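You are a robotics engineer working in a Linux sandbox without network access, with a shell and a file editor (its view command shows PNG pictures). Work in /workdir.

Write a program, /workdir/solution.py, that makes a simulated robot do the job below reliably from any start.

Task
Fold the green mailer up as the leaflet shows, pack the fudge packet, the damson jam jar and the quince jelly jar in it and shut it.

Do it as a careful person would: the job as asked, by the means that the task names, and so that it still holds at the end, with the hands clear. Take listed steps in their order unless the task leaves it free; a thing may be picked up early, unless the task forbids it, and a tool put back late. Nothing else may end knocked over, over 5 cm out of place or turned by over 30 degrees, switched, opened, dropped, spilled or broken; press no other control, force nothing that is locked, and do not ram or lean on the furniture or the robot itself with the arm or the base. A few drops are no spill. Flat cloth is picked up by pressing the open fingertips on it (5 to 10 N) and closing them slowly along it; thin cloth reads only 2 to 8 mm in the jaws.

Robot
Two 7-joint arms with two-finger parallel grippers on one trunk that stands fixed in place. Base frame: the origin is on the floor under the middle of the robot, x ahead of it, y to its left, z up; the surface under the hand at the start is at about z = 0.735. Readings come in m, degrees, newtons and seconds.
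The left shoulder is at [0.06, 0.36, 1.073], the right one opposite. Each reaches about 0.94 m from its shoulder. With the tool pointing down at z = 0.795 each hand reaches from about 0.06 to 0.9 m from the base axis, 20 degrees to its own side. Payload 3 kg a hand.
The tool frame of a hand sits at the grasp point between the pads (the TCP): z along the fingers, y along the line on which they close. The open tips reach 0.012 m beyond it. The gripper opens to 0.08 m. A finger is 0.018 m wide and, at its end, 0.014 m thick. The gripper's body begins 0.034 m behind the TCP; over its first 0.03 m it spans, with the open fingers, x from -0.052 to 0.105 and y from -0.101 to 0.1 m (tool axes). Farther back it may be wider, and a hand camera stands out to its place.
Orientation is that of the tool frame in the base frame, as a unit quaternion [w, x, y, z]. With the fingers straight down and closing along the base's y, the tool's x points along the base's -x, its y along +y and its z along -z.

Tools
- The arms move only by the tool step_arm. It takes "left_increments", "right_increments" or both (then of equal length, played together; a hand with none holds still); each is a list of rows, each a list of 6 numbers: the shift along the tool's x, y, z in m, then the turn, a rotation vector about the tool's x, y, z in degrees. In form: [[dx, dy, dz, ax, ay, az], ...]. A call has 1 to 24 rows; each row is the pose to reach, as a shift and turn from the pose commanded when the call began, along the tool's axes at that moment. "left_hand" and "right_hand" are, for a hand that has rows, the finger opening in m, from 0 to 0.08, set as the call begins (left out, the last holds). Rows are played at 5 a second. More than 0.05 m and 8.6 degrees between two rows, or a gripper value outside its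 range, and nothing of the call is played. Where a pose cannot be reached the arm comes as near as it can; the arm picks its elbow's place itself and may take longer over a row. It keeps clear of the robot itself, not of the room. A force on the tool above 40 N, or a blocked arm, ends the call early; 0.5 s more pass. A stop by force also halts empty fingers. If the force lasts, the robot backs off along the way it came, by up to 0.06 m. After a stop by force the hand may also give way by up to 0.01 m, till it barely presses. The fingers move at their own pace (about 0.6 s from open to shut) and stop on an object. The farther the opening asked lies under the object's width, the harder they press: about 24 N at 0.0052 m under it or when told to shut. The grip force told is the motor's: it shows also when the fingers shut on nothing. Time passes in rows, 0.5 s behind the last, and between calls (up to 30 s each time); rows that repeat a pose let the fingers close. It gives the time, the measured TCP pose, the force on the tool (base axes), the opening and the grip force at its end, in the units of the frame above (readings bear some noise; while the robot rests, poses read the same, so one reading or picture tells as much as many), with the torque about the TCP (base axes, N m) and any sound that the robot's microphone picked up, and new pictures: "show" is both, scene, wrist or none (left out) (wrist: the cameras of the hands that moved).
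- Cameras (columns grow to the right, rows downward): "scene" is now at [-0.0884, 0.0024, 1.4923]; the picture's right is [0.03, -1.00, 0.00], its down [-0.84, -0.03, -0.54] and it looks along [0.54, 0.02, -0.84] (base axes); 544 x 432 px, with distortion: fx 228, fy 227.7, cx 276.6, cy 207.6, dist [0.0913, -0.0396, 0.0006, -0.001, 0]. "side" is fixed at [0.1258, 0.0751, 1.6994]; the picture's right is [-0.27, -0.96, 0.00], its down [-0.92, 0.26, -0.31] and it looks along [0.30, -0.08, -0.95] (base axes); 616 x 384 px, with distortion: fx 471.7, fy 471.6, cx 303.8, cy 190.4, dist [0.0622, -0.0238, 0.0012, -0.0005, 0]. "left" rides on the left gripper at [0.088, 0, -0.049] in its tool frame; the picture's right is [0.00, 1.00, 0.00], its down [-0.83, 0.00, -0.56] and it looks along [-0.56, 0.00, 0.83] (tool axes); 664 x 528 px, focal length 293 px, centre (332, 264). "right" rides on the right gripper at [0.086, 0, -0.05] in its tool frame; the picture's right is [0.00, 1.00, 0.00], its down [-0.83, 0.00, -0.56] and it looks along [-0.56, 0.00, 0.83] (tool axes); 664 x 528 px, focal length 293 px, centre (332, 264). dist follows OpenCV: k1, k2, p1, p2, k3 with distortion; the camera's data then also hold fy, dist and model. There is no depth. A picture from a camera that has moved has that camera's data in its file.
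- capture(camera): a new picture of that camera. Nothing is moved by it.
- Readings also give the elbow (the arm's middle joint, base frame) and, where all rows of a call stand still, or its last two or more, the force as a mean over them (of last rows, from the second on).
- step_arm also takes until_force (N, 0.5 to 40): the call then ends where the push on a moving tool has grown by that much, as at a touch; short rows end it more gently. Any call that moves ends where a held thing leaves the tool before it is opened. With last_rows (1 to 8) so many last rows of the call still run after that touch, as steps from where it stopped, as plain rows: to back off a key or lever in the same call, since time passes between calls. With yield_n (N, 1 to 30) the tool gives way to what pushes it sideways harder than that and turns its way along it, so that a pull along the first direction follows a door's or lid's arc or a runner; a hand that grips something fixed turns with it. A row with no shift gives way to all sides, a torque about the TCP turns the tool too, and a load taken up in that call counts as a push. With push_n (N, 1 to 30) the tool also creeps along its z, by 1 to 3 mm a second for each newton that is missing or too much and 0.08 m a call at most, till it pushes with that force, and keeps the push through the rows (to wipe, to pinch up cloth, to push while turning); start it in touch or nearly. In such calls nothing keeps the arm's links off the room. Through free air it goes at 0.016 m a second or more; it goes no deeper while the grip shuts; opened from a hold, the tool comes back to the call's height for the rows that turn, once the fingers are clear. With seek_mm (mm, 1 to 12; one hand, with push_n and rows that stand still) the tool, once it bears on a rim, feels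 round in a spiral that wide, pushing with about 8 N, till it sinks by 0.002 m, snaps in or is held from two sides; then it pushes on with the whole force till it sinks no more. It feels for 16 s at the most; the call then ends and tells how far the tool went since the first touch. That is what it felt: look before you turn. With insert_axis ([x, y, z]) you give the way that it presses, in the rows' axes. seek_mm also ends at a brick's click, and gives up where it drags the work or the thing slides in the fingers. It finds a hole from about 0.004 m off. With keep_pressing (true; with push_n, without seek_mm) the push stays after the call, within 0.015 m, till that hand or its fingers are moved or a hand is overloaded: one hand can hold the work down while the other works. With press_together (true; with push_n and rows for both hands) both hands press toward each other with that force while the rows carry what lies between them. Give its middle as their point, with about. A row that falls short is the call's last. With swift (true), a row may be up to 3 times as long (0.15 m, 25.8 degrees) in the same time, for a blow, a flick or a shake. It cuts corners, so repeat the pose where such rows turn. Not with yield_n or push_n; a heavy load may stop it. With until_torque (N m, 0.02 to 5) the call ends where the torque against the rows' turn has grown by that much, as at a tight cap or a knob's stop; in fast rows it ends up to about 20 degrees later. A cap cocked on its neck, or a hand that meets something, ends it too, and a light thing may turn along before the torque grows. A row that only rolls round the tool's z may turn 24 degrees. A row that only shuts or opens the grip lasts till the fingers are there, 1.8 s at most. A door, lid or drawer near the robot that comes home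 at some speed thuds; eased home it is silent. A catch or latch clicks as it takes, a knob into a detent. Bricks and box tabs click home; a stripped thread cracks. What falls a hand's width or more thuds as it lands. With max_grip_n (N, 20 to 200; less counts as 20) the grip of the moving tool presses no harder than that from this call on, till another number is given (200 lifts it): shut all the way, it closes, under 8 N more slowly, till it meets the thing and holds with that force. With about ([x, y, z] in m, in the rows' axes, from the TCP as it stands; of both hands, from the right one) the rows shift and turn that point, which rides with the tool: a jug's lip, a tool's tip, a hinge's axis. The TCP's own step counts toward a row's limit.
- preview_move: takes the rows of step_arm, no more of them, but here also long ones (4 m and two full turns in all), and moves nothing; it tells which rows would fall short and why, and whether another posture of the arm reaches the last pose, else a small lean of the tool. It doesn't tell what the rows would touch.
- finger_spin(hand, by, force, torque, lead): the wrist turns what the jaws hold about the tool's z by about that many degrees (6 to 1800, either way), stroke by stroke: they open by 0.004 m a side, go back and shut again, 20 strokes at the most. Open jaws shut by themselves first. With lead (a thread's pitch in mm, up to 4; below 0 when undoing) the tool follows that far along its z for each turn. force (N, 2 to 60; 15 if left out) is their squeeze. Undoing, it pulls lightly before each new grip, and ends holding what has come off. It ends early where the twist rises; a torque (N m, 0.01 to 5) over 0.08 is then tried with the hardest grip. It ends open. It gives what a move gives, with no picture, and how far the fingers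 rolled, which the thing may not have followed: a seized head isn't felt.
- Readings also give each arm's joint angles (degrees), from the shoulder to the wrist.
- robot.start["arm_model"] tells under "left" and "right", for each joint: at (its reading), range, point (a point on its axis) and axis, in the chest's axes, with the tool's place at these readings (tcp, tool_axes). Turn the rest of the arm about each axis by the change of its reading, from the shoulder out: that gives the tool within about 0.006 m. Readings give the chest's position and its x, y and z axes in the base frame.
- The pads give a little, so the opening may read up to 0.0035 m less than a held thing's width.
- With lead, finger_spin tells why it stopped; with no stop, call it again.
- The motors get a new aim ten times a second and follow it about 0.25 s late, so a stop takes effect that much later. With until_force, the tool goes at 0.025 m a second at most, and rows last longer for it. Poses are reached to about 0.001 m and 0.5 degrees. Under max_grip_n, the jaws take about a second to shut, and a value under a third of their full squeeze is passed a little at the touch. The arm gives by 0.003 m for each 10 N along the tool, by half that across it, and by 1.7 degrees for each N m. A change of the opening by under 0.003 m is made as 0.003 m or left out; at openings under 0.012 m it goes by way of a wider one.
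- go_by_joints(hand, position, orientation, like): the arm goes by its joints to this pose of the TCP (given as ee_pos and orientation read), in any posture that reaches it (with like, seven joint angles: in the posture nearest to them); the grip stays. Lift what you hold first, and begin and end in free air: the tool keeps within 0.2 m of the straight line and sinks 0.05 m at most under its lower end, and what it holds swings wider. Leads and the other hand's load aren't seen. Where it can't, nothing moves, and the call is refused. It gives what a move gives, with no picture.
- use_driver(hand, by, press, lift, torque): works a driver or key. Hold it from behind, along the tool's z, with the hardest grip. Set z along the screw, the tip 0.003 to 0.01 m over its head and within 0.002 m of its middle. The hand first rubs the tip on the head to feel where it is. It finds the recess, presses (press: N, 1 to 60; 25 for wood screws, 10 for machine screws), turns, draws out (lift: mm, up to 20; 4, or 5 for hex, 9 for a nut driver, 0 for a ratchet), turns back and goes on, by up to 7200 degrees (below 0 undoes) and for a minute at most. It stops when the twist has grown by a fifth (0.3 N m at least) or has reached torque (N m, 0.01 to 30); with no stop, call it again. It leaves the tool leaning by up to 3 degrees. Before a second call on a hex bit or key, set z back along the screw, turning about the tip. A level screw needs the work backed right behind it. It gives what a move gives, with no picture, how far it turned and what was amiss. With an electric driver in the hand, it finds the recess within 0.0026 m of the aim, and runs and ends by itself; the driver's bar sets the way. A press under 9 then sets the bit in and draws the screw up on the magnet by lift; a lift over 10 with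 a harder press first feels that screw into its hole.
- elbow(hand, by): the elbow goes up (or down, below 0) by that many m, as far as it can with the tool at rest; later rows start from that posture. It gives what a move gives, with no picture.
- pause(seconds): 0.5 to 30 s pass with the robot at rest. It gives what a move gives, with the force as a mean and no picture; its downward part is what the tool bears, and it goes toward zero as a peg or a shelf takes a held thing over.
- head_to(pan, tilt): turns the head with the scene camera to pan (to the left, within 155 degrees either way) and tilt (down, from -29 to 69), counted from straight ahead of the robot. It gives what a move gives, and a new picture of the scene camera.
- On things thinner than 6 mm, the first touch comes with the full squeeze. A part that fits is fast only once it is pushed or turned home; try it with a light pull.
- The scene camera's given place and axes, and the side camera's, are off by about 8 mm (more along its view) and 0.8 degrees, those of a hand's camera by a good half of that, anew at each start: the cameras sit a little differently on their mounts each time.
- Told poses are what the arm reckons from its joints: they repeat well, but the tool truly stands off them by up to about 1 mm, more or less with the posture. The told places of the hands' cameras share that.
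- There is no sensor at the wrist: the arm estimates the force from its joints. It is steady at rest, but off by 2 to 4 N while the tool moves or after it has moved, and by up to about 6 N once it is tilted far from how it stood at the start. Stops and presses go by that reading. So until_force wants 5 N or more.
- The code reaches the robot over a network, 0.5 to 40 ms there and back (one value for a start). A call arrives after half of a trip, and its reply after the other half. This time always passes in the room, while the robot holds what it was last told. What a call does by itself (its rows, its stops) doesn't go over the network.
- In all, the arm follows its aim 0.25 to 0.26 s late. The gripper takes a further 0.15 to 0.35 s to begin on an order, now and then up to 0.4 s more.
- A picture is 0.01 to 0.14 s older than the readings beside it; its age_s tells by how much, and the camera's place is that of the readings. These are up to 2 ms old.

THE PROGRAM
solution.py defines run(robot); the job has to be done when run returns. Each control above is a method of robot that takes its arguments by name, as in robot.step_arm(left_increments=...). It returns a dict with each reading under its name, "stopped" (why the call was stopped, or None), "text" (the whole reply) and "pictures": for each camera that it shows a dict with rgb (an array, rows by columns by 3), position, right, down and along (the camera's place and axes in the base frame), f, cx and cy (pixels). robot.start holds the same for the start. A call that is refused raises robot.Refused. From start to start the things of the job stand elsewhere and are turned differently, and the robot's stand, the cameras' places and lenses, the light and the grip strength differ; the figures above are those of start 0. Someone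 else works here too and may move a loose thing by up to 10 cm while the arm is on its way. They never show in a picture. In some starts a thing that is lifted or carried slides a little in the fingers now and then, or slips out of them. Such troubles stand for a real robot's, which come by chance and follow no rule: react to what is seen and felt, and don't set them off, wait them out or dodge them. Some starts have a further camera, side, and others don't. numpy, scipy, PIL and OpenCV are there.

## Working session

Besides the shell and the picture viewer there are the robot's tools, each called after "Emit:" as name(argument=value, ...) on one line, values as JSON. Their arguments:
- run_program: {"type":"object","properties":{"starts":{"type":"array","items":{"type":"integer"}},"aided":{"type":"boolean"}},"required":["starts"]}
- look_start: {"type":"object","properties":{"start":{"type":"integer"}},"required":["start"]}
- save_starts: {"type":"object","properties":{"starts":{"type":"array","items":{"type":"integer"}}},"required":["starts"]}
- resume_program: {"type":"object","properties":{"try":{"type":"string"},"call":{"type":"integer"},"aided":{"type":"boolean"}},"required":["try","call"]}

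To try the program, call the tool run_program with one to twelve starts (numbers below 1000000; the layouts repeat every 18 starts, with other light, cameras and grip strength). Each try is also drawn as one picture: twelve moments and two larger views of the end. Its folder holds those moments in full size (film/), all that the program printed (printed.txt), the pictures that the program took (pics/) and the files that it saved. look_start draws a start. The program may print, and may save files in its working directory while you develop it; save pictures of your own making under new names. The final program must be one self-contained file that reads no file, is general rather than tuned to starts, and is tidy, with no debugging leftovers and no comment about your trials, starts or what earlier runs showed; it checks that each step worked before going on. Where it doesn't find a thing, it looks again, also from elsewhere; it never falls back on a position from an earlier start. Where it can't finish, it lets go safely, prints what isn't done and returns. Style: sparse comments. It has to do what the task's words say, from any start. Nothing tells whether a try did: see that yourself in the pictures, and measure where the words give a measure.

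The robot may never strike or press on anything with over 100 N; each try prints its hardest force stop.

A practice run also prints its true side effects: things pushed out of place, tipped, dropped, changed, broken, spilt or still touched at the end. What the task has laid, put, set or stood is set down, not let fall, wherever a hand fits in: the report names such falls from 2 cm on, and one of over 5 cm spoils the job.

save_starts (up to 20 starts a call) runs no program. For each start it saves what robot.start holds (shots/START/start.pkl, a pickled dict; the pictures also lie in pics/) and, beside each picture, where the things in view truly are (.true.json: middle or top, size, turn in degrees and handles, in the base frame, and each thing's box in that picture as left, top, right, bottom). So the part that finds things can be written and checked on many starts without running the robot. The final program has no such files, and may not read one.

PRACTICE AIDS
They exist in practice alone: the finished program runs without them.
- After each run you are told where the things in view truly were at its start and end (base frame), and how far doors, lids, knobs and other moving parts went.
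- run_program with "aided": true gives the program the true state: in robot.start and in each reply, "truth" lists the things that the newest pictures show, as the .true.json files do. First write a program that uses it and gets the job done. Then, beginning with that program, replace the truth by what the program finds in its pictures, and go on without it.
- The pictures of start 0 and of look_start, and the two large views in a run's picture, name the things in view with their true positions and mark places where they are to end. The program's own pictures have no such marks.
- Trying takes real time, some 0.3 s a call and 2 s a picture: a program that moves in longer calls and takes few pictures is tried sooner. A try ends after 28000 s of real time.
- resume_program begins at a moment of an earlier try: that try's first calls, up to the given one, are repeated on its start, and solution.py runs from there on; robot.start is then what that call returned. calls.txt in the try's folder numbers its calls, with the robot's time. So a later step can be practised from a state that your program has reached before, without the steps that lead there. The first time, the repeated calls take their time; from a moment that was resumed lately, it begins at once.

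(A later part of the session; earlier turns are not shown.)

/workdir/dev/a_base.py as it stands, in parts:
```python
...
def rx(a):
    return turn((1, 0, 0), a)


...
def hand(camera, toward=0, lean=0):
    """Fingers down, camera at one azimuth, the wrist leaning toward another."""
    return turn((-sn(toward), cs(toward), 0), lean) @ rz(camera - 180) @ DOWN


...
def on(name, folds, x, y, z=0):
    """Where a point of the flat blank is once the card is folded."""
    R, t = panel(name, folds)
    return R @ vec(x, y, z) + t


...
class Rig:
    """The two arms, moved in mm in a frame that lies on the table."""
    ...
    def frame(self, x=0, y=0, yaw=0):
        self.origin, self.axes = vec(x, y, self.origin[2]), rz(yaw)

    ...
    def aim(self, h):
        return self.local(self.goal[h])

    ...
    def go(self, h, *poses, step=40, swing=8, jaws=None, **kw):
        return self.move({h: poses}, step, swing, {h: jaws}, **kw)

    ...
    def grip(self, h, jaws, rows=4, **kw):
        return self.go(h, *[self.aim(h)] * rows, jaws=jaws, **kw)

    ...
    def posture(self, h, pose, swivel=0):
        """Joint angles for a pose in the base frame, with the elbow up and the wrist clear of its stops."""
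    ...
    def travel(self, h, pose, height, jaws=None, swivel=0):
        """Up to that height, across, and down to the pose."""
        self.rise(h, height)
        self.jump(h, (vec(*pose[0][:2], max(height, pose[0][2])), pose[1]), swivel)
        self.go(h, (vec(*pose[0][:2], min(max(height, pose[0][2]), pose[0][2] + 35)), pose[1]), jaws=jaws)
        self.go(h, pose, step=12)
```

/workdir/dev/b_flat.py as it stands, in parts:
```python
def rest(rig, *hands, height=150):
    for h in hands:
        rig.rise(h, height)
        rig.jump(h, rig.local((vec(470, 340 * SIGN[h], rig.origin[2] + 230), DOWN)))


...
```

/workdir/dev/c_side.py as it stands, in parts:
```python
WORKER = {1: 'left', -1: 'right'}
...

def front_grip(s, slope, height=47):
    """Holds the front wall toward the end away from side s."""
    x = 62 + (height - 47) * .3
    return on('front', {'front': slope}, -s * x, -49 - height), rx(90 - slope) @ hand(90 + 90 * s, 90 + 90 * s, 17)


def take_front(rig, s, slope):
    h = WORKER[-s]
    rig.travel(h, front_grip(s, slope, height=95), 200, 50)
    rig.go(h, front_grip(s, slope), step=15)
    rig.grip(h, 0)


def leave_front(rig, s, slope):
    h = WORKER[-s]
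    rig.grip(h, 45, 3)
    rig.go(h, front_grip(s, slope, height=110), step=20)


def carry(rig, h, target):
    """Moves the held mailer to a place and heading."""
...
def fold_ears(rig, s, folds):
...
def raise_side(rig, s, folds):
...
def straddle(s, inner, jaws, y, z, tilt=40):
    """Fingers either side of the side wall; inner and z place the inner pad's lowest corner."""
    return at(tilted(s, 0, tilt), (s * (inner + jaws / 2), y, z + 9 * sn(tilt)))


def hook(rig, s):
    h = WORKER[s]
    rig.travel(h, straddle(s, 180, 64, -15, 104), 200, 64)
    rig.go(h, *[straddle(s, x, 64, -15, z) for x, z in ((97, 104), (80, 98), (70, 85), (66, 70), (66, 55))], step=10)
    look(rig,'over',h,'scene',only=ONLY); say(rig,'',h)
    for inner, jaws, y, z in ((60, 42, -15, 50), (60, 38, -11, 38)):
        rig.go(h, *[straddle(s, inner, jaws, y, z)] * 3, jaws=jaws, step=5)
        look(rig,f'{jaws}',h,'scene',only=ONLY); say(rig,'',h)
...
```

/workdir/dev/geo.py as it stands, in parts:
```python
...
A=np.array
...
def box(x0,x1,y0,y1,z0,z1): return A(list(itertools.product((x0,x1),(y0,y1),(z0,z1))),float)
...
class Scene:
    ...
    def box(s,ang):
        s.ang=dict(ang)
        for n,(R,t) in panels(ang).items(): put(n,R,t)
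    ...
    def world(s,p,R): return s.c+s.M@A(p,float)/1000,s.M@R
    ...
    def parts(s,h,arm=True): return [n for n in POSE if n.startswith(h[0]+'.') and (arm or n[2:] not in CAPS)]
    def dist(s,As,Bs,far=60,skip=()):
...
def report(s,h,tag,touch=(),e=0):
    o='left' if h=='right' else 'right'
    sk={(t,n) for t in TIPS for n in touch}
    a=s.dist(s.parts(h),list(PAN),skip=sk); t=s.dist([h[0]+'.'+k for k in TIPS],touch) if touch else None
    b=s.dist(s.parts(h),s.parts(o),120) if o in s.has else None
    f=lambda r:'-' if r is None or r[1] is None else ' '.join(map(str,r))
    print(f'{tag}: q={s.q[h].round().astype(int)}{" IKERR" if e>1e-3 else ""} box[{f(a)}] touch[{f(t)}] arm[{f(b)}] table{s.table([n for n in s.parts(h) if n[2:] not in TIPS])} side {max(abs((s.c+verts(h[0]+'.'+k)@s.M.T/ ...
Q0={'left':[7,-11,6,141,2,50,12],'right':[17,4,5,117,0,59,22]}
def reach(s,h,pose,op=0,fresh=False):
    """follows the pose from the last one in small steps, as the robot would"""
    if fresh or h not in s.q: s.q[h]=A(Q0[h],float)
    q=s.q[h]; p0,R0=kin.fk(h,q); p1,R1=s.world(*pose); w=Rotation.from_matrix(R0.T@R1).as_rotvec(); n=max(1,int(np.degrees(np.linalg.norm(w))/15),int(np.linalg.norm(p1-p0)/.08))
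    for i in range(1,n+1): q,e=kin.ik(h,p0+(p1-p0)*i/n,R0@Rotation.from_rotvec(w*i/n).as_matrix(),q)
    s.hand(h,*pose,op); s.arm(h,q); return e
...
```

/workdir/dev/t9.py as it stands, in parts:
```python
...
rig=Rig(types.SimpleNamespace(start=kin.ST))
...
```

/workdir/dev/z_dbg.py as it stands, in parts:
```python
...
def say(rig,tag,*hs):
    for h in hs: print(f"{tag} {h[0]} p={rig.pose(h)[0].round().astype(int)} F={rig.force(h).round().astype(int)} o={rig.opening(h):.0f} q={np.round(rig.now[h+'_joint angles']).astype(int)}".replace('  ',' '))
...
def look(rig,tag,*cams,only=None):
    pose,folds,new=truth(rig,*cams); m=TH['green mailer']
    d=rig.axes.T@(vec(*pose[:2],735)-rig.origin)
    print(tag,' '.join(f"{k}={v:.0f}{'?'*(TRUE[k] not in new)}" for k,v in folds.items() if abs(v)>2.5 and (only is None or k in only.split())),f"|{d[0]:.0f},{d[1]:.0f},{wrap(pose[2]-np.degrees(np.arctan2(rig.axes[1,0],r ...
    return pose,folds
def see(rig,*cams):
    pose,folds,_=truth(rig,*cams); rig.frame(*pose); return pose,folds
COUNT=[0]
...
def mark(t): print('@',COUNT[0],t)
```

```bash
cd /workdir/dev; cat geo.py t9.py; cat last.sh mk.sh
```

```text
"""offline geometric model, box frame in mm"""
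import numpy as np, mujoco, cv2, itertools
from a_base import *
A=np.array
import kin
def box(x0,x1,y0,y1,z0,z1): return A(list(itertools.product((x0,x1),(y0,y1),(z0,z1))),float)
def prism(poly): return A([(x,y,z) for x,y in poly for z in(-1.5,1.5)],float)
def rect(x0,x1,y0,y1): return [(x0,y0),(x1,y0),(x1,y1),(x0,y1)]
mir=lambda P,sx,sy=1:[(sx*x,sy*y) for x,y in P]
EAR=[(87.5,51),(132.5,51),(132.5,94),(105,110),(87.5,110)]
WING=[(80,115),(96,117),(112,126),(126,141),(133,157),(133,181),(80,199)]
FLAP=[(-74.5,206.6),(74.5,206.6),(74.5,245),(69,258),(56,263),(-56,263),(-69,258),(-74.5,245)]
# name: parent, hinge point, axis, outline
PAN={'base':(None,None,None,rect(-90.8,90.8,-49,49)),
 'front':('base',(0,-49),(-1,0),rect(-87.5,87.5,-112,-49)),
 'back':('base',(0,49),(1,0),rect(-87.5,87.5,49,112)),
 'lid':('back',(0,112),(1,0),rect(-80,80,112,206.6)),
 'flap':('lid',(0,206.6),(1,0),FLAP)}
for n,s in(('L',-1),('R',1)):
    PAN['fear'+n]=('front',(s*87.5,0),(0,-s),mir(EAR,s,-1)); PAN['bear'+n]=('back',(s*87.5,0),(0,-s),mir(EAR,s))
    PAN['out'+n]=('base',(s*90.8,0),(0,-s),mir(rect(90.8,153.8,-50,50),s))
    PAN['top'+n]=('out'+n,(s*153.8,0),(0,-s),mir(rect(153.8,160.7,-49,49),s))
    PAN['in'+n]=('top'+n,(s*160.7,0),(0,-s),mir([(160.7,-45),(222,-42.5),(222,42.5),(160.7,45)],s))
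    PAN['wing'+n]=('lid',(s*80,0),(0,-s),mir(WING,s))
def panels(ang):
    T={}
    for n,(par,h,ax,_) in PAN.items():
        if par is None: T[n]=(np.eye(3),A([0,0,1.5])); continue
        Q=kin.rot(A([*ax,0.]),np.radians(ang.get(n,0))); h=A([*h,0.]); R,t=T[par]
        T[n]=(R@Q,t+R@(h-Q@h))
    return T
def pt(ang,n,x,y,z=0):
    R,t=panels(ang)[n]; return R@A([x,y,z],float)+t
def cyl(r,z0,z1,n=12): return A([(r*np.cos(a),r*np.sin(a),z) for a in np.arange(n)*2*np.pi/n for z in(z0,z1)])
HAND={'body':np.vstack([box(-20,20,-100,100,-34,-35),box(-22,22,-101,101,-45,-46),box(-32,32,-100,100,-80,-92),box(-30,30,-85,85,-99,-100)]),
 'plug':box(-52,-25,-17,17,-85,-40),'cam':box(72,108,-16,16,-75,-36),'arm':box(20,80,-9,9,-100,-55),'l7':cyl(45,-100,-262)}
def finger(s): return {'tip':box(-9,9,0,s*14,-6,12.3),'root':np.vstack([box(-9,9,0,s*14,-6,-5),box(-10.5,10.5,0,s*26,-33,-34)])}
PARTS={}
for n,v in PAN.items(): PARTS[n]=prism(v[3])
for h in('left','right'):
    for k,v in HAND.items(): PARTS[h[0]+'.'+k]=v
    for s,n in((1,'P'),(-1,'N')):
        for k,v in finger(s).items(): PARTS[h[0]+'.'+k+n]=v
CAPS={'l6':(50,80),'l6b':(42,88),'l5d':(42,20),'l5t':(30,140),'l5':(60,100),'l4':(60,120),'l3':(60,150),'l2':(62,120),'l1':(65,283)}
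x='<mujoco><asset>'+''.join(f'<mesh name="{n}" vertex="{" ".join(map(str,(v/1000).ravel()))}"/>' for n,v in PARTS.items())+'</asset><worldbody>'
x+=''.join(f'<body name="{n}" mocap="true"><geom name="{n}" type="mesh" mesh="{n}"/></body>' for n in PARTS)
x+=''.join(f'<body name="{h}.{n}" mocap="true"><geom name="{h}.{n}" type="capsule" size="{r/1000} {l/2000}"/></body>' for h in'lr' for n,(r,l) in CAPS.items())
M=mujoco.MjModel.from_xml_string(x+'</worldbody></mujoco>'); Dd=mujoco.MjData(M)
GID={M.geom(i).name:i for i in range(M.ngeom)}
POSE={}
_q=np.zeros(4)
def put(n,R,t):
    POSE[n]=(R,t); i=M.body_mocapid[M.geom_bodyid[GID[n]]]; Dd.mocap_pos[i]=t/1000; mujoco.mju_mat2Quat(_q,np.ascontiguousarray(R).ravel()); Dd.mocap_quat[i]=_q
def zframe(z):
    z=z/np.linalg.norm(z); x=np.cross(z,[0,0,1.] if abs(z[2])<.9 else [1.,0,0]); x/=np.linalg.norm(x); return A([x,np.cross(z,x),z]).T
from scipy.optimize import nnls
def hulldist(a,b):
    U,V=verts(a),verts(b); m=U.mean(0); U=U-m; V=V-m; w=1e4
    K=np.vstack([np.hstack([U.T,-V.T]),w*np.r_[np.ones(len(U)),np.zeros(len(V))],w*np.r_[np.zeros(len(U)),np.ones(len(V))]])
    return float(nnls(K,A([0,0,0,w,w]),maxiter=2000)[1])
class Scene:
    def __init__(s,cx=.48,cy=0,yaw=-90): s.c=A([cx,cy,.735]); s.M=rz(yaw); s.q={}; s.has=set(); s.box({})
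    def box(s,ang):
        s.ang=dict(ang)
        for n,(R,t) in panels(ang).items(): put(n,R,t)
    def hand(s,h,p,R,op=0):
        p=A(p,float); s.has.add(h)
        for k in HAND: put(h[0]+'.'+k,R,p)
        for g,n in((1,'P'),(-1,'N')):
            for k in('tip','root'): put(h[0]+'.'+k+n,R,p+R[:,1]*g*op/2)
    def arm(s,h,q):
        s.q[h]=q; p,R,P,X=kin.fk(h,q,True); P=(P-s.c)@s.M*1000; X=X@s.M*(A([1,1,1,1,1,-1,1]) if h=='left' else A([-1,1,-1,1,-1,1,-1]))[:,None]; W=P[5]; f=-X[4]; o=np.cross(X[5],X[6]); o*=np.sign(o@(P[6]-W)); u=-X[2]
        C={'l6':(W+30*X[5],X[5]),'l6b':(W+44*o,o),'l5d':(W+75*X[5],X[5]),'l5t':(W-130*f+78*X[5],f),'l5':(W-260*f,f),'l4':(P[3],X[3]),'l3':(P[1]+171*u,u),'l2':(P[1],X[1]),'l1':(P[1]+191*X[0],X[0])}
        for n,(c,z) in C.items(): put(h[0]+'.'+n,zframe(z),c)
    def world(s,p,R): return s.c+s.M@A(p,float)/1000,s.M@R
    def solve(s,h,p,R,op=0,q0=None,q3=None):
        s.hand(h,p,R,op); q,e=kin.ik(h,*s.world(p,R),s.q[h] if q0 is None else q0,q3=q3); s.arm(h,q); return q,e
    def parts(s,h,arm=True): return [n for n in POSE if n.startswith(h[0]+'.') and (arm or n[2:] not in CAPS)]
    def dist(s,As,Bs,far=60,skip=()):
        mujoco.mj_kinematics(M,Dd); best=(far,None,None); G=Dd.geom_xpos; rb=M.geom_rbound
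        for a in As:
            i=GID[a]
            for b in Bs:
                j=GID[b]
                if (a[2:],b) in skip: continue
                d=G[i]-G[j]
                if (d@d)**.5-rb[i]-rb[j]>best[0]/1000: continue
                d=mujoco.mj_geomDistance(M,Dd,i,j,far/1000,None)*1000
                if abs(d)<1e-4: d=hulldist(a,b)
                if d<best[0]-1e-6: best=(round(d,1),a,b)
        return best
    def table(s,As):
        best=(1e3,None)
        for a in As:
            R,t=POSE[a]
            if a[2:] in CAPS: r,l=CAPS[a[2:]]; z=t[2]-abs(R[2,2])*l/2-r+(400 if a[2:]=='l1' else 0)
            else: z=(PARTS[a]@R[2]).min()+t[2]
            if z<best[0]: best=(round(float(z),1),a)
        return best
def verts(n):
    R,t=POSE[n]
    if n[2:] in CAPS and n[1]=='.':
        r,l=CAPS[n[2:]]; v=np.vstack([cyl(r,-l/2,l/2),cyl(r*.7,-l/2-r*.7,l/2+r*.7),[[0,0,l/2+r],[0,0,-l/2-r]]])
    else: v=PARTS[n]
    return v@R.T+t
from scipy.spatial import ConvexHull
def render(az=-60,el=30,sc=1.3,ctr=(0,0,80),size=(520,460),names=None):
    f=-A([cs(el)*cs(az),cs(el)*sn(az),sn(el)]); r=A([-sn(az),cs(az),0]); u=np.cross(r,f); W,H=size
    im=np.full((H,W,3),235,np.uint8); zb=np.full((H,W),1e9); yy,xx=np.mgrid[:H,:W]
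    for n in names or POSE:
        v=verts(n)-A(ctr); P=np.c_[W/2+sc*v@r,H/2-sc*v@u,v@f]; hull=ConvexHull(v)
        col=A((70,160,70) if n in PAN else (200,140,110) if n[0]=='l' else (110,140,220))*(.55 if n[2:] in('cam','plug','arm') else 1)
        for tri,eq in zip(hull.simplices,hull.equations):
            if eq[:3]@f>-1e-3: continue
            T=P[tri]; x0,y0=np.maximum(T[:,:2].min(0).astype(int),0); x1,y1=np.minimum(T[:,:2].max(0).astype(int)+2,(W,H))
            if x1<=x0 or y1<=y0: continue
            m=np.zeros((y1-y0,x1-x0),np.uint8); cv2.fillConvexPoly(m,np.round((T[:,:2]-(x0,y0))*16).astype(np.int32),1,shift=4)
            c=np.linalg.lstsq(np.c_[T[:,:2],np.ones(3)],T[:,2],rcond=None)[0]; z=np.clip(c[0]*xx[y0:y1,x0:x1]+c[1]*yy[y0:y1,x0:x1]+c[2],T[:,2].min(),T[:,2].max())
            k=(m>0)&(z<zb[y0:y1,x0:x1]); zb[y0:y1,x0:x1][k]=z[k]; im[y0:y1,x0:x1][k]=col*(.7+.3*eq[:3]@A([.3,-.5,.81]))
    e=np.abs(cv2.Laplacian(np.minimum(zb,500),cv2.CV_64F))>5; im[e]//=2
    return im
def overlay(s,pic,names=None,up=2):
    from rect import load,proj
    c=load(pic); im=cv2.resize(c['bgr'],None,fx=up,fy=up,interpolation=cv2.INTER_CUBIC)
    for n in names or POSE:
        w=s.c+verts(n)@s.M.T/1000
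        if ((w-A(c['position']))@A(c['along'])).min()<.02: continue
        uv=(proj(c,w)+.5)*up-.5
        cv2.polylines(im,[cv2.convexHull(uv.astype(np.int32))],True,(0,255,255) if n in PAN else (0,0,255),1)
    return im
TIPS=('tipP','tipN','rootP','rootN')
def report(s,h,tag,touch=(),e=0):
    o='left' if h=='right' else 'right'
    sk={(t,n) for t in TIPS for n in touch}
    a=s.dist(s.parts(h),list(PAN),skip=sk); t=s.dist([h[0]+'.'+k for k in TIPS],touch) if touch else None
    b=s.dist(s.parts(h),s.parts(o),120) if o in s.has else None
    f=lambda r:'-' if r is None or r[1] is None else ' '.join(map(str,r))
    print(f'{tag}: q={s.q[h].round().astype(int)}{" IKERR" if e>1e-3 else ""} box[{f(a)}] touch[{f(t)}] arm[{f(b)}] table{s.table([n for n in s.parts(h) if n[2:] not in TIPS])} side {max(abs((s.c+verts(h[0]+'.'+k)@s.M.T/1000)[:,1]).max() for k in('l4','l5','l6','l7')):.2f}')
Q0={'left':[7,-11,6,141,2,50,12],'right':[17,4,5,117,0,59,22]}
def reach(s,h,pose,op=0,fresh=False):
    """follows the pose from the last one in small steps, as the robot would"""
    if fresh or h not in s.q: s.q[h]=A(Q0[h],float)
    q=s.q[h]; p0,R0=kin.fk(h,q); p1,R1=s.world(*pose); w=Rotation.from_matrix(R0.T@R1).as_rotvec(); n=max(1,int(np.degrees(np.linalg.norm(w))/15),int(np.linalg.norm(p1-p0)/.08))
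    for i in range(1,n+1): q,e=kin.ik(h,p0+(p1-p0)*i/n,R0@Rotation.from_rotvec(w*i/n).as_matrix(),q)
    s.hand(h,*pose,op); s.arm(h,q); return e
def chk(s,h,pose,tag,touch=(),op=0,fresh=False): report(s,h,tag,touch,reach(s,h,pose,op,fresh))
from geo import *
import types,sys
exec(open('c_side.py').read())
rig=Rig(types.SimpleNamespace(start=kin.ST))
def start(s,h,pose,op=0,sw=0):
    q=rig.posture(h,rig.world(pose),sw) or print('NOPOSTURE') or Q0[h]; s.q[h]=A(q,float); reach(s,h,pose,op)
s=Scene(.47,0,90); rig.frame(470,0,90); f={'front':54,'back':50,'outR':65,'fearR':90,'bearR':88,'fearL':90,'bearL':88,'outL':65}; s.box(f)
sd=-1; ha,hb='right','left'
start(s,hb,front_grip(sd,54),3); report(s,hb,'B54',('front',))
for a in (80,86): f['front']=a; s.box(f); chk(s,hb,front_grip(sd,a),f'B{a}',('front',),3)
start(s,ha,straddle(sd,180,64,-15,104),64); report(s,ha,'start',('inL',))
for x,op,y,z,o,t,i in((97,64,-15,104,90,8,8),(70,64,-15,85,88,40,10),(66,64,-15,55,75,85,25),(60,42,-15,50,85,70,50),(60,38,-11,38,87,68,70)):
    f.update(outL=o,topL=t,inL=i); s.box(f); chk(s,ha,straddle(sd,x,op,y,z),f'{x},{z}',('inL','topL','outL'),op)
for cx in (430,470,520):
  s.c[0]=cx/1000; rig.frame(cx,0,90)
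  for sw in (0,25,-25):
    q=rig.posture(hb,rig.world(lid_grip(sd,50,60)),sw); print(cx,sw,q and np.round(q))
#!/bin/bash
d=$(ls -d /workdir/runs/* | tail -1); echo $d; cat $d/printed.txt
#!/bin/bash
cd /workdir/dev; cat "$@" > ../solution.py
```

View /workdir/start0/pics/000_scene.png

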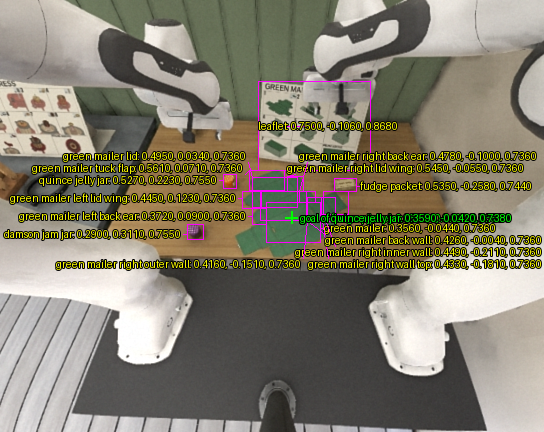

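```bash
cd /workdir/runs; ls | tail -8; ls 062_start4 062_start4/film; cat 062_start4/printed.txt | head -60; sed -n 170,200p 062_start4/calls.txt | cut -c1-150
```

```text
055_start4
056_start4
057_start4
058_start4
059_start4
060_start4
061_start4
062_start4
062_start4:
calls.txt
film
film.png
pics
printed.txt
solution.py

062_start4/film:
00_208s.png
01_208s.png
02_219s.png
03_237s.png
04_284s.png
05_286s.png
06_296s.png
07_324s.png
08_367s.png
09_382s.png
10_385s.png
11_399s.png
up front=53 back=45 fearR=155 bearR=139 outR=116 |-3,1,1.3 t1
up l p=[78 1 54] F=[ 5 -1 2] o=0 q=[ 16 28  5 136 100 51 19]
up r p=[-37 -77 41] F=[-3 1 2] o=3 q=[ 28 49  1 88 16 76 -71]
side front=54 back=49 fearR=93 bearR=139? outR=67 |-0,-0,0.3 
@ 146 side
@ 160 swap
up front=54 back=45 fearL=156 bearL=141 outL=116 topL=5 inL=10 fearR=93 bearR=83? outR=64 |3,0,-0.9 
up l p=[ 37 -77 39] F=[3 0 1] o=2 q=[ 26 50  3 88 14 76 -69]
up r p=[-78 -1 54] F=[-4 -2 6] o=0 q=[ 16 28  5 135 98 51 19]
side front=54 back=49 fearL=94 bearL=141? outL=67 topL=5 inL=10 fearR=93 bearR=83 outR=64 |1,-0,-0.4 
@ 182 side
lid front=54 back=49? fearL=94? bearL=87 outL=65 topL=5 inL=10 fearR=93 bearR=83? outR=64 |0,-0,-0.2 
lid l p=[ 36 -77 39] F=[-2 0 1] o=2 q=[ 26 49  3 88 15 76 -69]
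lid r p=[-96 48 135] F=[ 0 1 14] o=3 q=[ 33  6  -2 149  85  35 -137]
left front=42 back=88 fearL=94? bearL=87 outL=65 topL=5 inL=10 fearR=93 bearR=83? outR=64? |0,-3,-0.7 
@ 195 lid
over front=42? back=88 fearL=94? bearL=87? outL=65? topL=5 inL=10 wingL=3 fearR=93 bearR=90 outR=90 topR=73 inR=12 |-1,-6,-2.6 
60 front=42? back=88? fearL=94? bearL=86 outL=65? topL=5 inL=10 fearR=93 bearR=88 outR=76 topR=82 inR=10 |-1,-5,-1.6 
 l p=[ 68 -23 89] F=[-2 0 1] o=60 q=[ 28 37  0 103 18 77 18]
  MSG stopped in row 7 (left hand): the force on the tool passed its limit at 42 N (the readings are from after the stop); the commanded pose is now the measured one
  l p=[ 68 -30 78] F=[0 0 6] o=57 q=[ 28 40 -1 100 18 78 20]
  r p=[-96 48 135] F=[1 0 2] o=3 q=[ 33  6  -2 149  85  34 -138]
Traceback (most recent call last):
  File "solution.py", line 526, in run
    hook(rig,s,f); mark('hooked')
    ~~~~^^^^^^^^^
  File "solution.py", line 513, in hook
    rig.go(h, *[straddle(s, inner, jaws, y, z)] * 3, jaws=jaws, step=5)
    ~~~~~~^^^^^^^^^^^^^^^^^^^^^^^^^^^^^^^^^^^^^^^^^^^^^^^^^^^^^^^^^^^^^
  File "solution.py", line 189, in go
    return self.move({h: poses}, step, swing, {h: jaws}, **kw)
           ~~~~~~~~~^^^^^^^^^^^^^^^^^^^^^^^^^^^^^^^^^^^^^^^^^^
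  File "solution.py", line 180, in move
    raise Trouble('the arm met something')
<run_path>.Trouble: the arm met something
170 326.2 s step_arm
171 327.4 s step_arm
172 328.4 s step_arm
173 330.5 s step_arm
174 332.2 s step_arm
175 338.3 s step_arm
176 341.0 s step_arm
177 366.5 s pause
178 366.5 s capture
179 366.5 s capture
180 368.2 s step_arm
181 368.2 s capture
182 368.2 s capture
183 369.2 s step_arm
184 373.5 s go_by_joints
185 374.8 s step_arm
186 375.9 s step_arm
187 379.4 s step_arm
188 381.3 s step_arm
189 382.4 s step_arm
190 382.4 s capture
191 382.4 s capture
192 383.9 s step_arm
193 385.3 s step_arm
194 385.3 s capture
195 385.3 s capture
196 386.4 s step_arm
197 388.3 s go_by_joints
198 389.7 s step_arm
199 390.8 s step_arm
200 395.1 s step_arm
```

View /workdir/runs/062_start4/film.png

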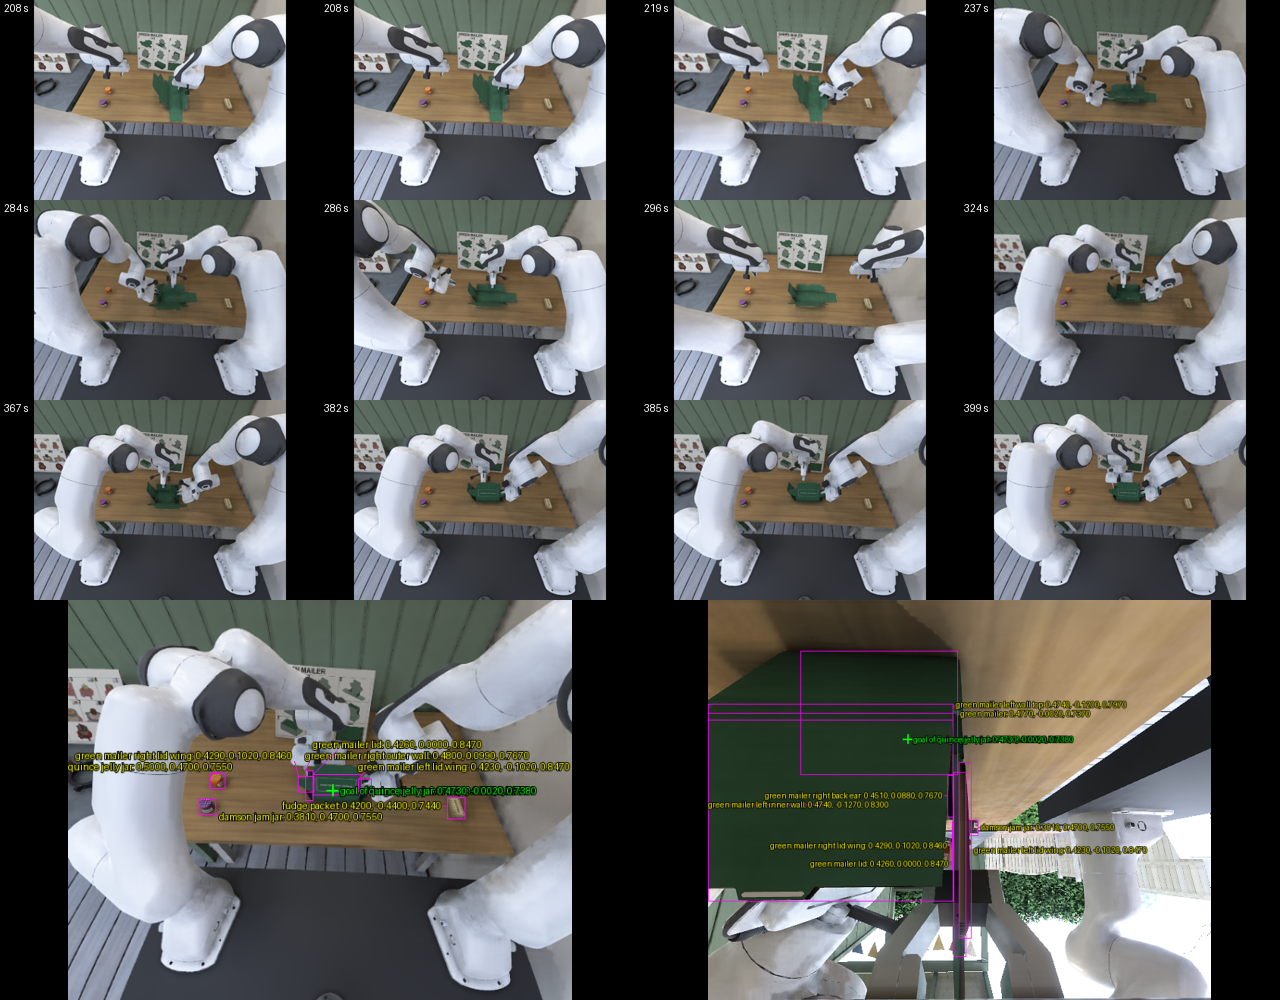

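```bash
cd /workdir/dev; python - <<'E'
import re
s=open('c_side.py').read()
s=s.replace('''def front_grip(s, slope, height=47):
    """Holds the front wall toward the end away from side s."""
    x = 62 + (height - 47) * .3
    return on('front', {'front': slope}, -s * x, -49 - height), rx(90 - slope) @ hand(90 + 90 * s, 90 + 90 * s, 17)


def take_front(rig, s, slope):
    h = WORKER[-s]
    rig.travel(h, front_grip(s, slope, height=95), 200, 50)
    rig.go(h, front_grip(s, slope), step=15)
    rig.grip(h, 0)


def leave_front(rig, s, slope):
    h = WORKER[-s]
    rig.grip(h, 45, 3)
    rig.go(h, front_grip(s, slope, height=110), step=20)
''','''def front_grip(s, slope, aside=False):
    """Holds the front wall toward the end away from side s."""
    x, lean = (72, 25) if aside else (35, 0)
    return on('front', {'front': slope}, -s * x, -96), rx(90 - slope) @ hand(90 + 90 * s, 90 + 90 * s, lean)


def drawn_back(pose, by):
    return pose[0] - by * pose[1][:, 2], pose[1]


def take_front(rig, s, slope, aside=False):
    h, held = WORKER[-s], max(slope, 64 if aside else 52)
    pose = front_grip(s, slope, aside)[0], front_grip(s, held, aside)[1]
    rig.travel(h, drawn_back(pose, 50), 200, 50)
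    rig.go(h, pose, step=15)
    rig.grip(h, 0)
    rig.go(h, front_grip(s, held, aside), step=5)


def let_go(rig, h, jaws=45):
    rig.grip(h, jaws, 3)
    rig.go(h, drawn_back(rig.aim(h), 60), step=20)
''')
open('c_side.py','w').write(s)
t=open('t9.py').read().replace("front_grip(sd,54)","(front_grip(sd,54,1)[0],front_grip(sd,64,1)[1])").replace("front_grip(sd,a)","front_grip(sd,a,1)").split("for cx in")[0]
open('t9.py','w').write(t)
E
python t9.py
```

```text
B54: q=[ 23  39   0 110  42  54 -94] box[-4.3 l.rootN fearR] touch[-2.8 l.rootP front] arm[-] table(15.8, 'l.body') side 0.37
B80: q=[  25   31    3  124   51   33 -105] box[-3.0 l.rootN fearR] touch[0.0 l.tipP front] arm[-] table(32.2, 'l.cam') side 0.37
B86: q=[  24   29    6  127   56   25 -112] box[-3.0 l.rootN fearR] touch[0.0 l.tipP front] arm[-] table(34.3, 'l.cam') side 0.37
start: q=[ 15  26   0 115  10  77   9] box[20.0 r.body inL] touch[14.6 r.rootP inL] arm[-] table(116.4, 'r.plug') side 0.42
97,104: q=[ 19  30   4 109  13  78  16] box[12.6 r.body inL] touch[0.9 r.tipP inL] arm[69.6 r.l5d l.l5d] table(116.4, 'r.plug') side 0.39
70,85: q=[ 21  34   5 107  14  77  18] box[12.3 r.body inL] touch[-12.2 r.tipP inL] arm[42.4 r.l5d l.l5d] table(97.4, 'r.plug') side 0.38
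66,55: q=[ 21  37   5 106  14  74  17] box[16.4 r.rootP front] touch[-8.2 r.tipP inL] arm[31.6 r.l5d l.l5d] table(67.4, 'r.plug') side 0.37
60,50: q=[ 22  39   5 104  14  74  19] box[13.0 r.rootP front] touch[-4.4 r.tipP inL] arm[18.0 r.l5d l.l5d] table(62.4, 'r.plug') side 0.36
60,38: q=[ 22  40   5 104  15  73  19] box[2.5 r.body front] touch[-2.6 r.tipP inL] arm[13.9 r.l5d l.l5d] table(50.4, 'r.plug') side 0.36
```

```bash
cd /workdir/dev; cat > t9.py <<'E'
from geo import *
import types,sys
exec(open('c_side.py').read())
rig=Rig(types.SimpleNamespace(start=kin.ST))
def start(s,h,pose,op=0,sw=0):
    q=rig.posture(h,rig.world(pose),sw) or print('NOPOSTURE') or Q0[h]; s.q[h]=A(q,float); reach(s,h,pose,op)
for cx in (440,470,510):
 for swa,swb in((0,0),(25,0),(-25,0),(0,25),(0,-25)):
  s=Scene(cx/1000,0,90); rig.frame(cx,0,90); f={'front':86,'back':50,'outR':65,'fearR':90,'bearR':88,'fearL':90,'bearL':88,'outL':87,'topL':68,'inL':70}; s.box(f)
  start(s,'left',front_grip(-1,86,1),3,swb); start(s,'right',straddle(-1,60,38,-11,38),38,swa)
  print(cx,swa,swb,s.dist(s.parts('left'),s.parts('right'),120),s.q['left'].round(),s.q['right'].round())
E
python t9.py
```

```text
440 0 0 (2.4, 'l.l5d', 'r.l5d') [  33.   27.    0.  131.   65.   25. -117.] [ 29.  36.   0. 110.  19.  70.  16.]
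440 25 0 (20.0, 'l.plug', 'r.body') [  33.   27.    0.  131.   65.   25. -117.] [  5.  40.  25. 111.   3.  68.  28.]
440 -25 0 (-6.8, 'l.l5d', 'r.l5d') [  33.   27.    0.  131.   65.   25. -117.] [ 52.  40. -25. 109.  34.  76.   6.]
440 0 25 (20.0, 'l.plug', 'r.body') [   7.   29.   25.  133.   47.   16. -106.] [ 29.  36.   0. 110.  19.  70.  16.]
440 0 -25 (-4.1, 'l.l5d', 'r.l5d') [  57.   30.  -25.  130.   77.   35. -122.] [ 29.  36.   0. 110.  19.  70.  16.]
470 0 0 (7.4, 'l.l5d', 'r.l5d') [  30.   29.    0.  126.   60.   27. -114.] [ 27.  40.   0. 104.  18.  74.  16.]
470 25 0 (20.0, 'l.plug', 'r.body') [  30.   29.    0.  126.   60.   27. -114.] [  4.  43.  25. 104.   1.  71.  28.]
470 -25 0 (-1.3, 'l.l5d', 'r.l5d') [  30.   29.    0.  126.   60.   27. -114.] [ 50.  44. -25. 103.  33.  80.   6.]
470 0 25 (20.0, 'l.plug', 'r.body') [   5.   32.   25.  129.   40.   18. -101.] [ 27.  40.   0. 104.  18.  74.  16.]
470 0 -25 (-1.3, 'l.l5d', 'r.l5d') [  55.   33.  -25.  125.   73.   38. -120.] [ 27.  40.   0. 104.  18.  74.  16.]
510 0 0 (14.4, 'l.l5d', 'r.l5d') [  28.   33.    0.  120.   54.   30. -110.] [25. 45.  0. 94. 16. 78. 17.]
510 25 0 (20.0, 'l.plug', 'r.body') [  28.   33.    0.  120.   54.   30. -110.] [ 4. 48. 25. 95. -1. 77. 28.]
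510 -25 0 (6.2, 'l.l5d', 'r.l5d') [  28.   33.    0.  120.   54.   30. -110.] [ 46.  49. -25.  93.  33.  84.   6.]
510 0 25 (20.0, 'l.plug', 'r.body') [  2.  36.  25. 123.  30.  21. -95.] [25. 45.  0. 94. 16. 78. 17.]
510 0 -25 (2.8, 'l.l5d', 'r.l5d') [  51.   36.  -25.  118.   70.   40. -117.] [25. 45.  0. 94. 16. 78. 17.]
```

```bash
cd /workdir/dev; sed -i 's/rig.travel(h, drawn_back(pose, 50), 200, 50)/rig.travel(h, drawn_back(pose, 50), 200, 50, 25 * aside)/; s/rig.travel(h, straddle(s, 180, 64, -15, 104), 200, 64)/rig.travel(h, straddle(s, 180, 64, -15, 104), 200, 64, 25)/' c_side.py
cat > m6.py <<'E'
ONLY='front back outL topL inL fearL bearL'
def run(robot):
    rig=Rig(robot); COUNT[0]=182; s=-1; A,B=WORKER[s],WORKER[-s]
    rest(rig,A); let_go(rig,B); _,f=see(rig,'left','scene')
    take_front(rig,s,f['front'],True); rig.go(B,*[front_grip(s,a,True) for a in (72,80,87)],step=5); see(rig,'left','scene'); look(rig,'B','left','scene'); mark('front')
    hook(rig,s); mark('hooked')
    let_go(rig,B,30); _,f=look(rig,'free','left','right','scene',only=ONLY); say(rig,'',A); mark('free')
E
./mk.sh a_base.py z_dbg.py b_flat.py c_side.py m6.py
```

```text
(no output)
```

Emit:
resume_program(try="062_start4", call=182, aided=true)

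```text
start 4: the program ran to its end; ended at 399 s after 35 calls; force stops 0; side effects: treat fudge broken; treat box flap is still touched; treat box front is still touched; picture: runs/063_start4/film.png
truly, at the start (base frame, m): green mailer middle [0.458, 0.042, 0.736], turned 40.0 degrees; fudge packet middle [0.344, -0.242, 0.744], turned 117.0 degrees; green mailer inside top [0.455, 0.046, 0.738], turned 40.0 degrees; damson jam jar middle [0.414, 0.286, 0.755], turned -87.0 degrees; quince jelly jar middle [0.563, 0.285, 0.755], turned -8.0 degrees; green mailer left front ear middle [0.424, -0.088, 0.736], turned to -0.0 degrees (shut 90.0, open 0.0); green mailer left outer wall middle [0.363, -0.036, 0.736], turned to -0.0 degrees (shut 90.0, open 0.0); green mailer left wall top middle [0.336, -0.058, 0.736], turned to -0.0 degrees (shut 90.0, open 0.0); green mailer left inner wall middle [0.31, -0.079, 0.736], turned to -0.0 degrees (shut 90.0, open 0.0); green mailer front wall middle [0.509, -0.019, 0.736], turned to 0.0 degrees (shut 90.0, open 0.0); green mailer right inner wall middle [0.605, 0.164, 0.736], turned to -0.0 degrees (shut 90.0, open 0.0); green mailer left back ear middle [0.324, 0.034, 0.736], turned to 0.0 degrees (shut 90.0, open 0.0); green mailer right wall top middle [0.579, 0.143, 0.736], turned to -0.0 degrees (shut 90.0, open 0.0); green mailer right lid wing middle [0.435, 0.23, 0.736], turned to 0.0 degrees (shut 90.0, open 0.0); green mailer right back ear middle [0.491, 0.173, 0.736], turned to 0.0 degrees (shut 90.0, open 0.0); green mailer back wall middle [0.406, 0.105, 0.736], turned to -0.0 degrees (shut 90.0, open 0.0)
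truly, at the end (base frame, m): green mailer middle [0.393, 0.042, 0.784], turned 109.0 degrees; fudge packet middle [0.42, -0.44, 0.744], turned -180.0 degrees; green mailer inside top [0.391, 0.041, 0.78], turned 109.0 degrees; damson jam jar middle [0.381, 0.47, 0.755], turned -87.0 degrees; quince jelly jar middle [0.5, 0.47, 0.755], turned -8.0 degrees; green mailer left outer wall middle [0.399, -0.064, 0.792], turned to 68.3 degrees (shut 90.0, open 0.0); green mailer left wall top middle [0.373, -0.086, 0.8], turned to 4.3 degrees (shut 90.0, open 0.0); green mailer left front ear middle [0.398, -0.047, 0.831], turned to 93.6 degrees (shut 90.0, open 0.0); green mailer left back ear middle [0.381, -0.057, 0.758], turned to 83.4 degrees (shut 90.0, open 0.0); green mailer left inner wall middle [0.344, -0.102, 0.809], turned to 9.2 degrees (shut 90.0, open 0.0); green mailer left lid wing middle [0.309, -0.094, 0.737], turned to 0.4 degrees (shut 90.0, open 0.0); green mailer front wall middle [0.382, 0.038, 0.849], turned to 69.5 degrees (shut 90.0, open 0.0); green mailer back wall middle [0.35, 0.028, 0.737], turned to 74.5 degrees (shut 90.0, open 0.0); green mailer lid middle [0.276, 0.003, 0.737], turned to -0.2 degrees (shut 90.0, open 0.0); green mailer right front ear middle [0.343, 0.116, 0.831], turned to 92.6 degrees (shut 90.0, open 0.0); green mailer right outer wall middle [0.334, 0.133, 0.791], turned to 63.6 degrees (shut 90.0, open 0.0)
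truly, parts that move: green mailer left front ear turns from 90 (shut) to 0 (open) degrees: -0 at the start, -0 to 156.3 on the way, 93.6 at the end; green mailer left outer wall turns from 90 (shut) to 0 (open) degrees: -0 at the start, -1.6 to 116.1 on the way, 68.3 at the end; green mailer left wall top turns from 90 (shut) to 0 (open) degrees: -0 at the start, -0 to 9.7 on the way, 4.3 at the end; green mailer left inner wall turns from 90 (shut) to 0 (open) degrees: -0 at the start, -0 to 14.6 on the way, 9.2 at the end; green mailer front wall turns from 90 (shut) to 0 (open) degrees: 0 at the start, 0 to 69.5 on the way, 69.5 at the end; green mailer right inner wall turns from 90 (shut) to 0 (open) degrees: -0 at the start, -0 to 6.1 on the way, 1.1 at the end; green mailer left back ear turns from 90 (shut) to 0 (open) degrees: 0 at the start, 0 to 143.3 on the way, 83.4 at the end; green mailer right wall top turns from 90 (shut) to 0 (open) degrees: -0 at the start, -0 to 6.8 on the way, 0.5 at the end
B front=43 back=60 fearL=94 bearL=83 outL=66 topL=5 inL=10? fearR=93 bearR=83 outR=64 |0,0,0.0 t60
@ 200 front
over front=66 back=74 fearL=94 bearL=86 outL=81 topL=4 inL=9 |49,14,2.9 t74
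 r p=[-98 -25 72] F=[0 0 7] o=63 q=[ 4 32 25 121  1 68 19]
42 front=64 back=77 fearL=94 bearL=84 outL=72 topL=4 inL=9 |53,16,4.2 t77
 r p=[-83 -26 70] F=[-5 -4 14] o=42 q=[ 5 33 26 120  1 67 20]
38 front=69 back=74 fearL=94 bearL=83 outL=68 topL=4 inL=9 |54,12,4.1 t74
 r p=[-81 -30 65] F=[ -7 -11 37] o=38 q=[ 3 33 27 121  2 64 19]
@ 212 hooked
free front=70 back=74 fearL=94 bearL=83 outL=68 topL=4 inL=9 |54,12,4.1 t74
 r p=[-81 -30 65] F=[ -8 -11 36] o=38 q=[ 3 33 27 121  2 64 19]
@ 217 free
```

```bash
cd /workdir/dev; cat > t9.py <<'E'
from geo import *
import types,sys
exec(open('c_side.py').read())
rig=Rig(types.SimpleNamespace(start=kin.ST))
def start(s,h,pose,op=0,sw=0):
    q=rig.posture(h,rig.world(pose),sw) or print('NOPOSTURE') or Q0[h]; s.q[h]=A(q,float); reach(s,h,pose,op)
for cx in (440,510):
 for swa,swb,asd in((0,25,0),(25,25,0),(25,25,1)):
  s=Scene(cx/1000,0,90); rig.frame(cx,0,90); f={'front':64,'back':50,'outR':65,'fearR':90,'bearR':88}; s.box(f)
  start(s,'left',front_grip(-1,64,1),3,swb); start(s,'right',front_grip(1,64,asd),3,swa)
  print(cx,swa,swb,s.dist(s.parts('left'),s.parts('right'),120),s.q['left'].round(),s.q['right'].round())
  report(s,'left','l',('front',))
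E
python t9.py
```

```text
440 0 25 (-3.2, 'l.l5d', 'r.l5d') [ -0.  37.  25. 119.  27.  43. -84.] [ 32.  39.   0. 106.  16.  59. -69.]
l: q=[  0  37  25 119  27  43 -84] box[-3.0 l.rootN fearR] touch[0.0 l.tipP front] arm[-3.2 l.l5d r.l5d] table(20.0, 'l.body') side 0.44
440 25 25 (24.1, 'l.l5d', 'r.l5d') [ -0.  37.  25. 119.  27.  43. -84.] [  9.  42.  25. 106.  -4.  57. -56.]
l: q=[  0  37  25 119  27  43 -84] box[-3.0 l.rootN fearR] touch[0.0 l.tipP front] arm[24.1 l.l5d r.l5d] table(20.0, 'l.body') side 0.44
440 25 25 (83.6, 'l.plug', 'r.plug') [ -0.  37.  25. 119.  27.  43. -84.] [ -0.  37.  25. 119.  27.  43. -84.]
l: q=[  0  37  25 119  27  43 -84] box[-3.0 l.rootN fearR] touch[0.0 l.tipP front] arm[83.6 l.plug r.plug] table(20.0, 'l.body') side 0.44
510 0 25 (2.5, 'l.l5d', 'r.l5d') [ -2.  45.  25. 105.  19.  50. -80.] [ 29.  48.   0.  89.  13.  67. -69.]
l: q=[ -2  45  25 105  19  50 -80] box[-3.0 l.rootN fearR] touch[0.0 l.tipP front] arm[2.5 l.l5d r.l5d] table(20.0, 'l.body') side 0.44
510 25 25 (24.8, 'l.plug', 'r.plug') [ -2.  45.  25. 105.  19.  50. -80.] [  8.  51.  25.  89.  -8.  66. -57.]
l: q=[ -2  45  25 105  19  50 -80] box[-3.0 l.rootN fearR] touch[0.0 l.tipP front] arm[24.8 l.plug r.plug] table(20.0, 'l.body') side 0.44
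510 25 25 (83.6, 'l.plug', 'r.plug') [ -2.  45.  25. 105.  19.  50. -80.] [ -2.  45.  25. 105.  19.  50. -80.]
l: q=[ -2  45  25 105  19  50 -80] box[-3.0 l.rootN fearR] touch[0.0 l.tipP front] arm[83.6 l.plug r.plug] table(20.0, 'l.body') side 0.44
```

```bash
cd /workdir/dev; python - <<'E'
s=open('c_side.py').read()
a=s.index('def front_grip'); b=s.index('def let_go')
s=s[:a]+'''def front_grip(s, slope):
    """Holds the front wall at the end away from side s."""
    return on('front', {'front': slope}, -s * 70, -96), rx(90 - slope) @ hand(90 + 90 * s, 90 + 90 * s, 25)


def drawn_back(pose, by):
    return pose[0] - by * pose[1][:, 2], pose[1]


def take_front(rig, s, slope):
    h, held = WORKER[-s], max(slope, 62)
    pose = front_grip(s, slope)[0], front_grip(s, held)[1]
    rig.travel(h, drawn_back(pose, 50), 200, 50, 25)
    rig.go(h, pose, step=15)
    rig.grip(h, 0)
    rig.go(h, front_grip(s, held), step=5)


'''+s[b:]
open('c_side.py','w').write(s)
E
cat > m6.py <<'E'
ONLY='front back outL topL inL fearL bearL'
def run(robot):
    rig=Rig(robot); COUNT[0]=111
    _,f=see(rig,'right','scene'); rig.grip('right',0)
    carry(rig,'right',(470,0,90)); let_go(rig,'right'); _,f=see(rig,'right','scene')
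    for s in (1,-1):
        A,B=WORKER[s],WORKER[-s]
        take_front(rig,s,f['front'])
        if s<0: let_go(rig,A)
        _,f=see(rig,B,'scene'); mark('held')
        fold_ears(rig,s,f); raise_side(rig,s,f); _,f=look(rig,'side',A,'scene'); mark('side')
    rig.go(B,*[front_grip(s,a) for a in (72,80,87)],step=5); see(rig,'left','scene'); look(rig,'B','left','scene'); mark('front')
    hook(rig,s); mark('hooked')
    let_go(rig,B,30); _,f=look(rig,'free','left','right','scene',only=ONLY); say(rig,'',A); mark('free')
E
./mk.sh a_base.py z_dbg.py b_flat.py c_side.py m6.py
```

```text
(no output)
```

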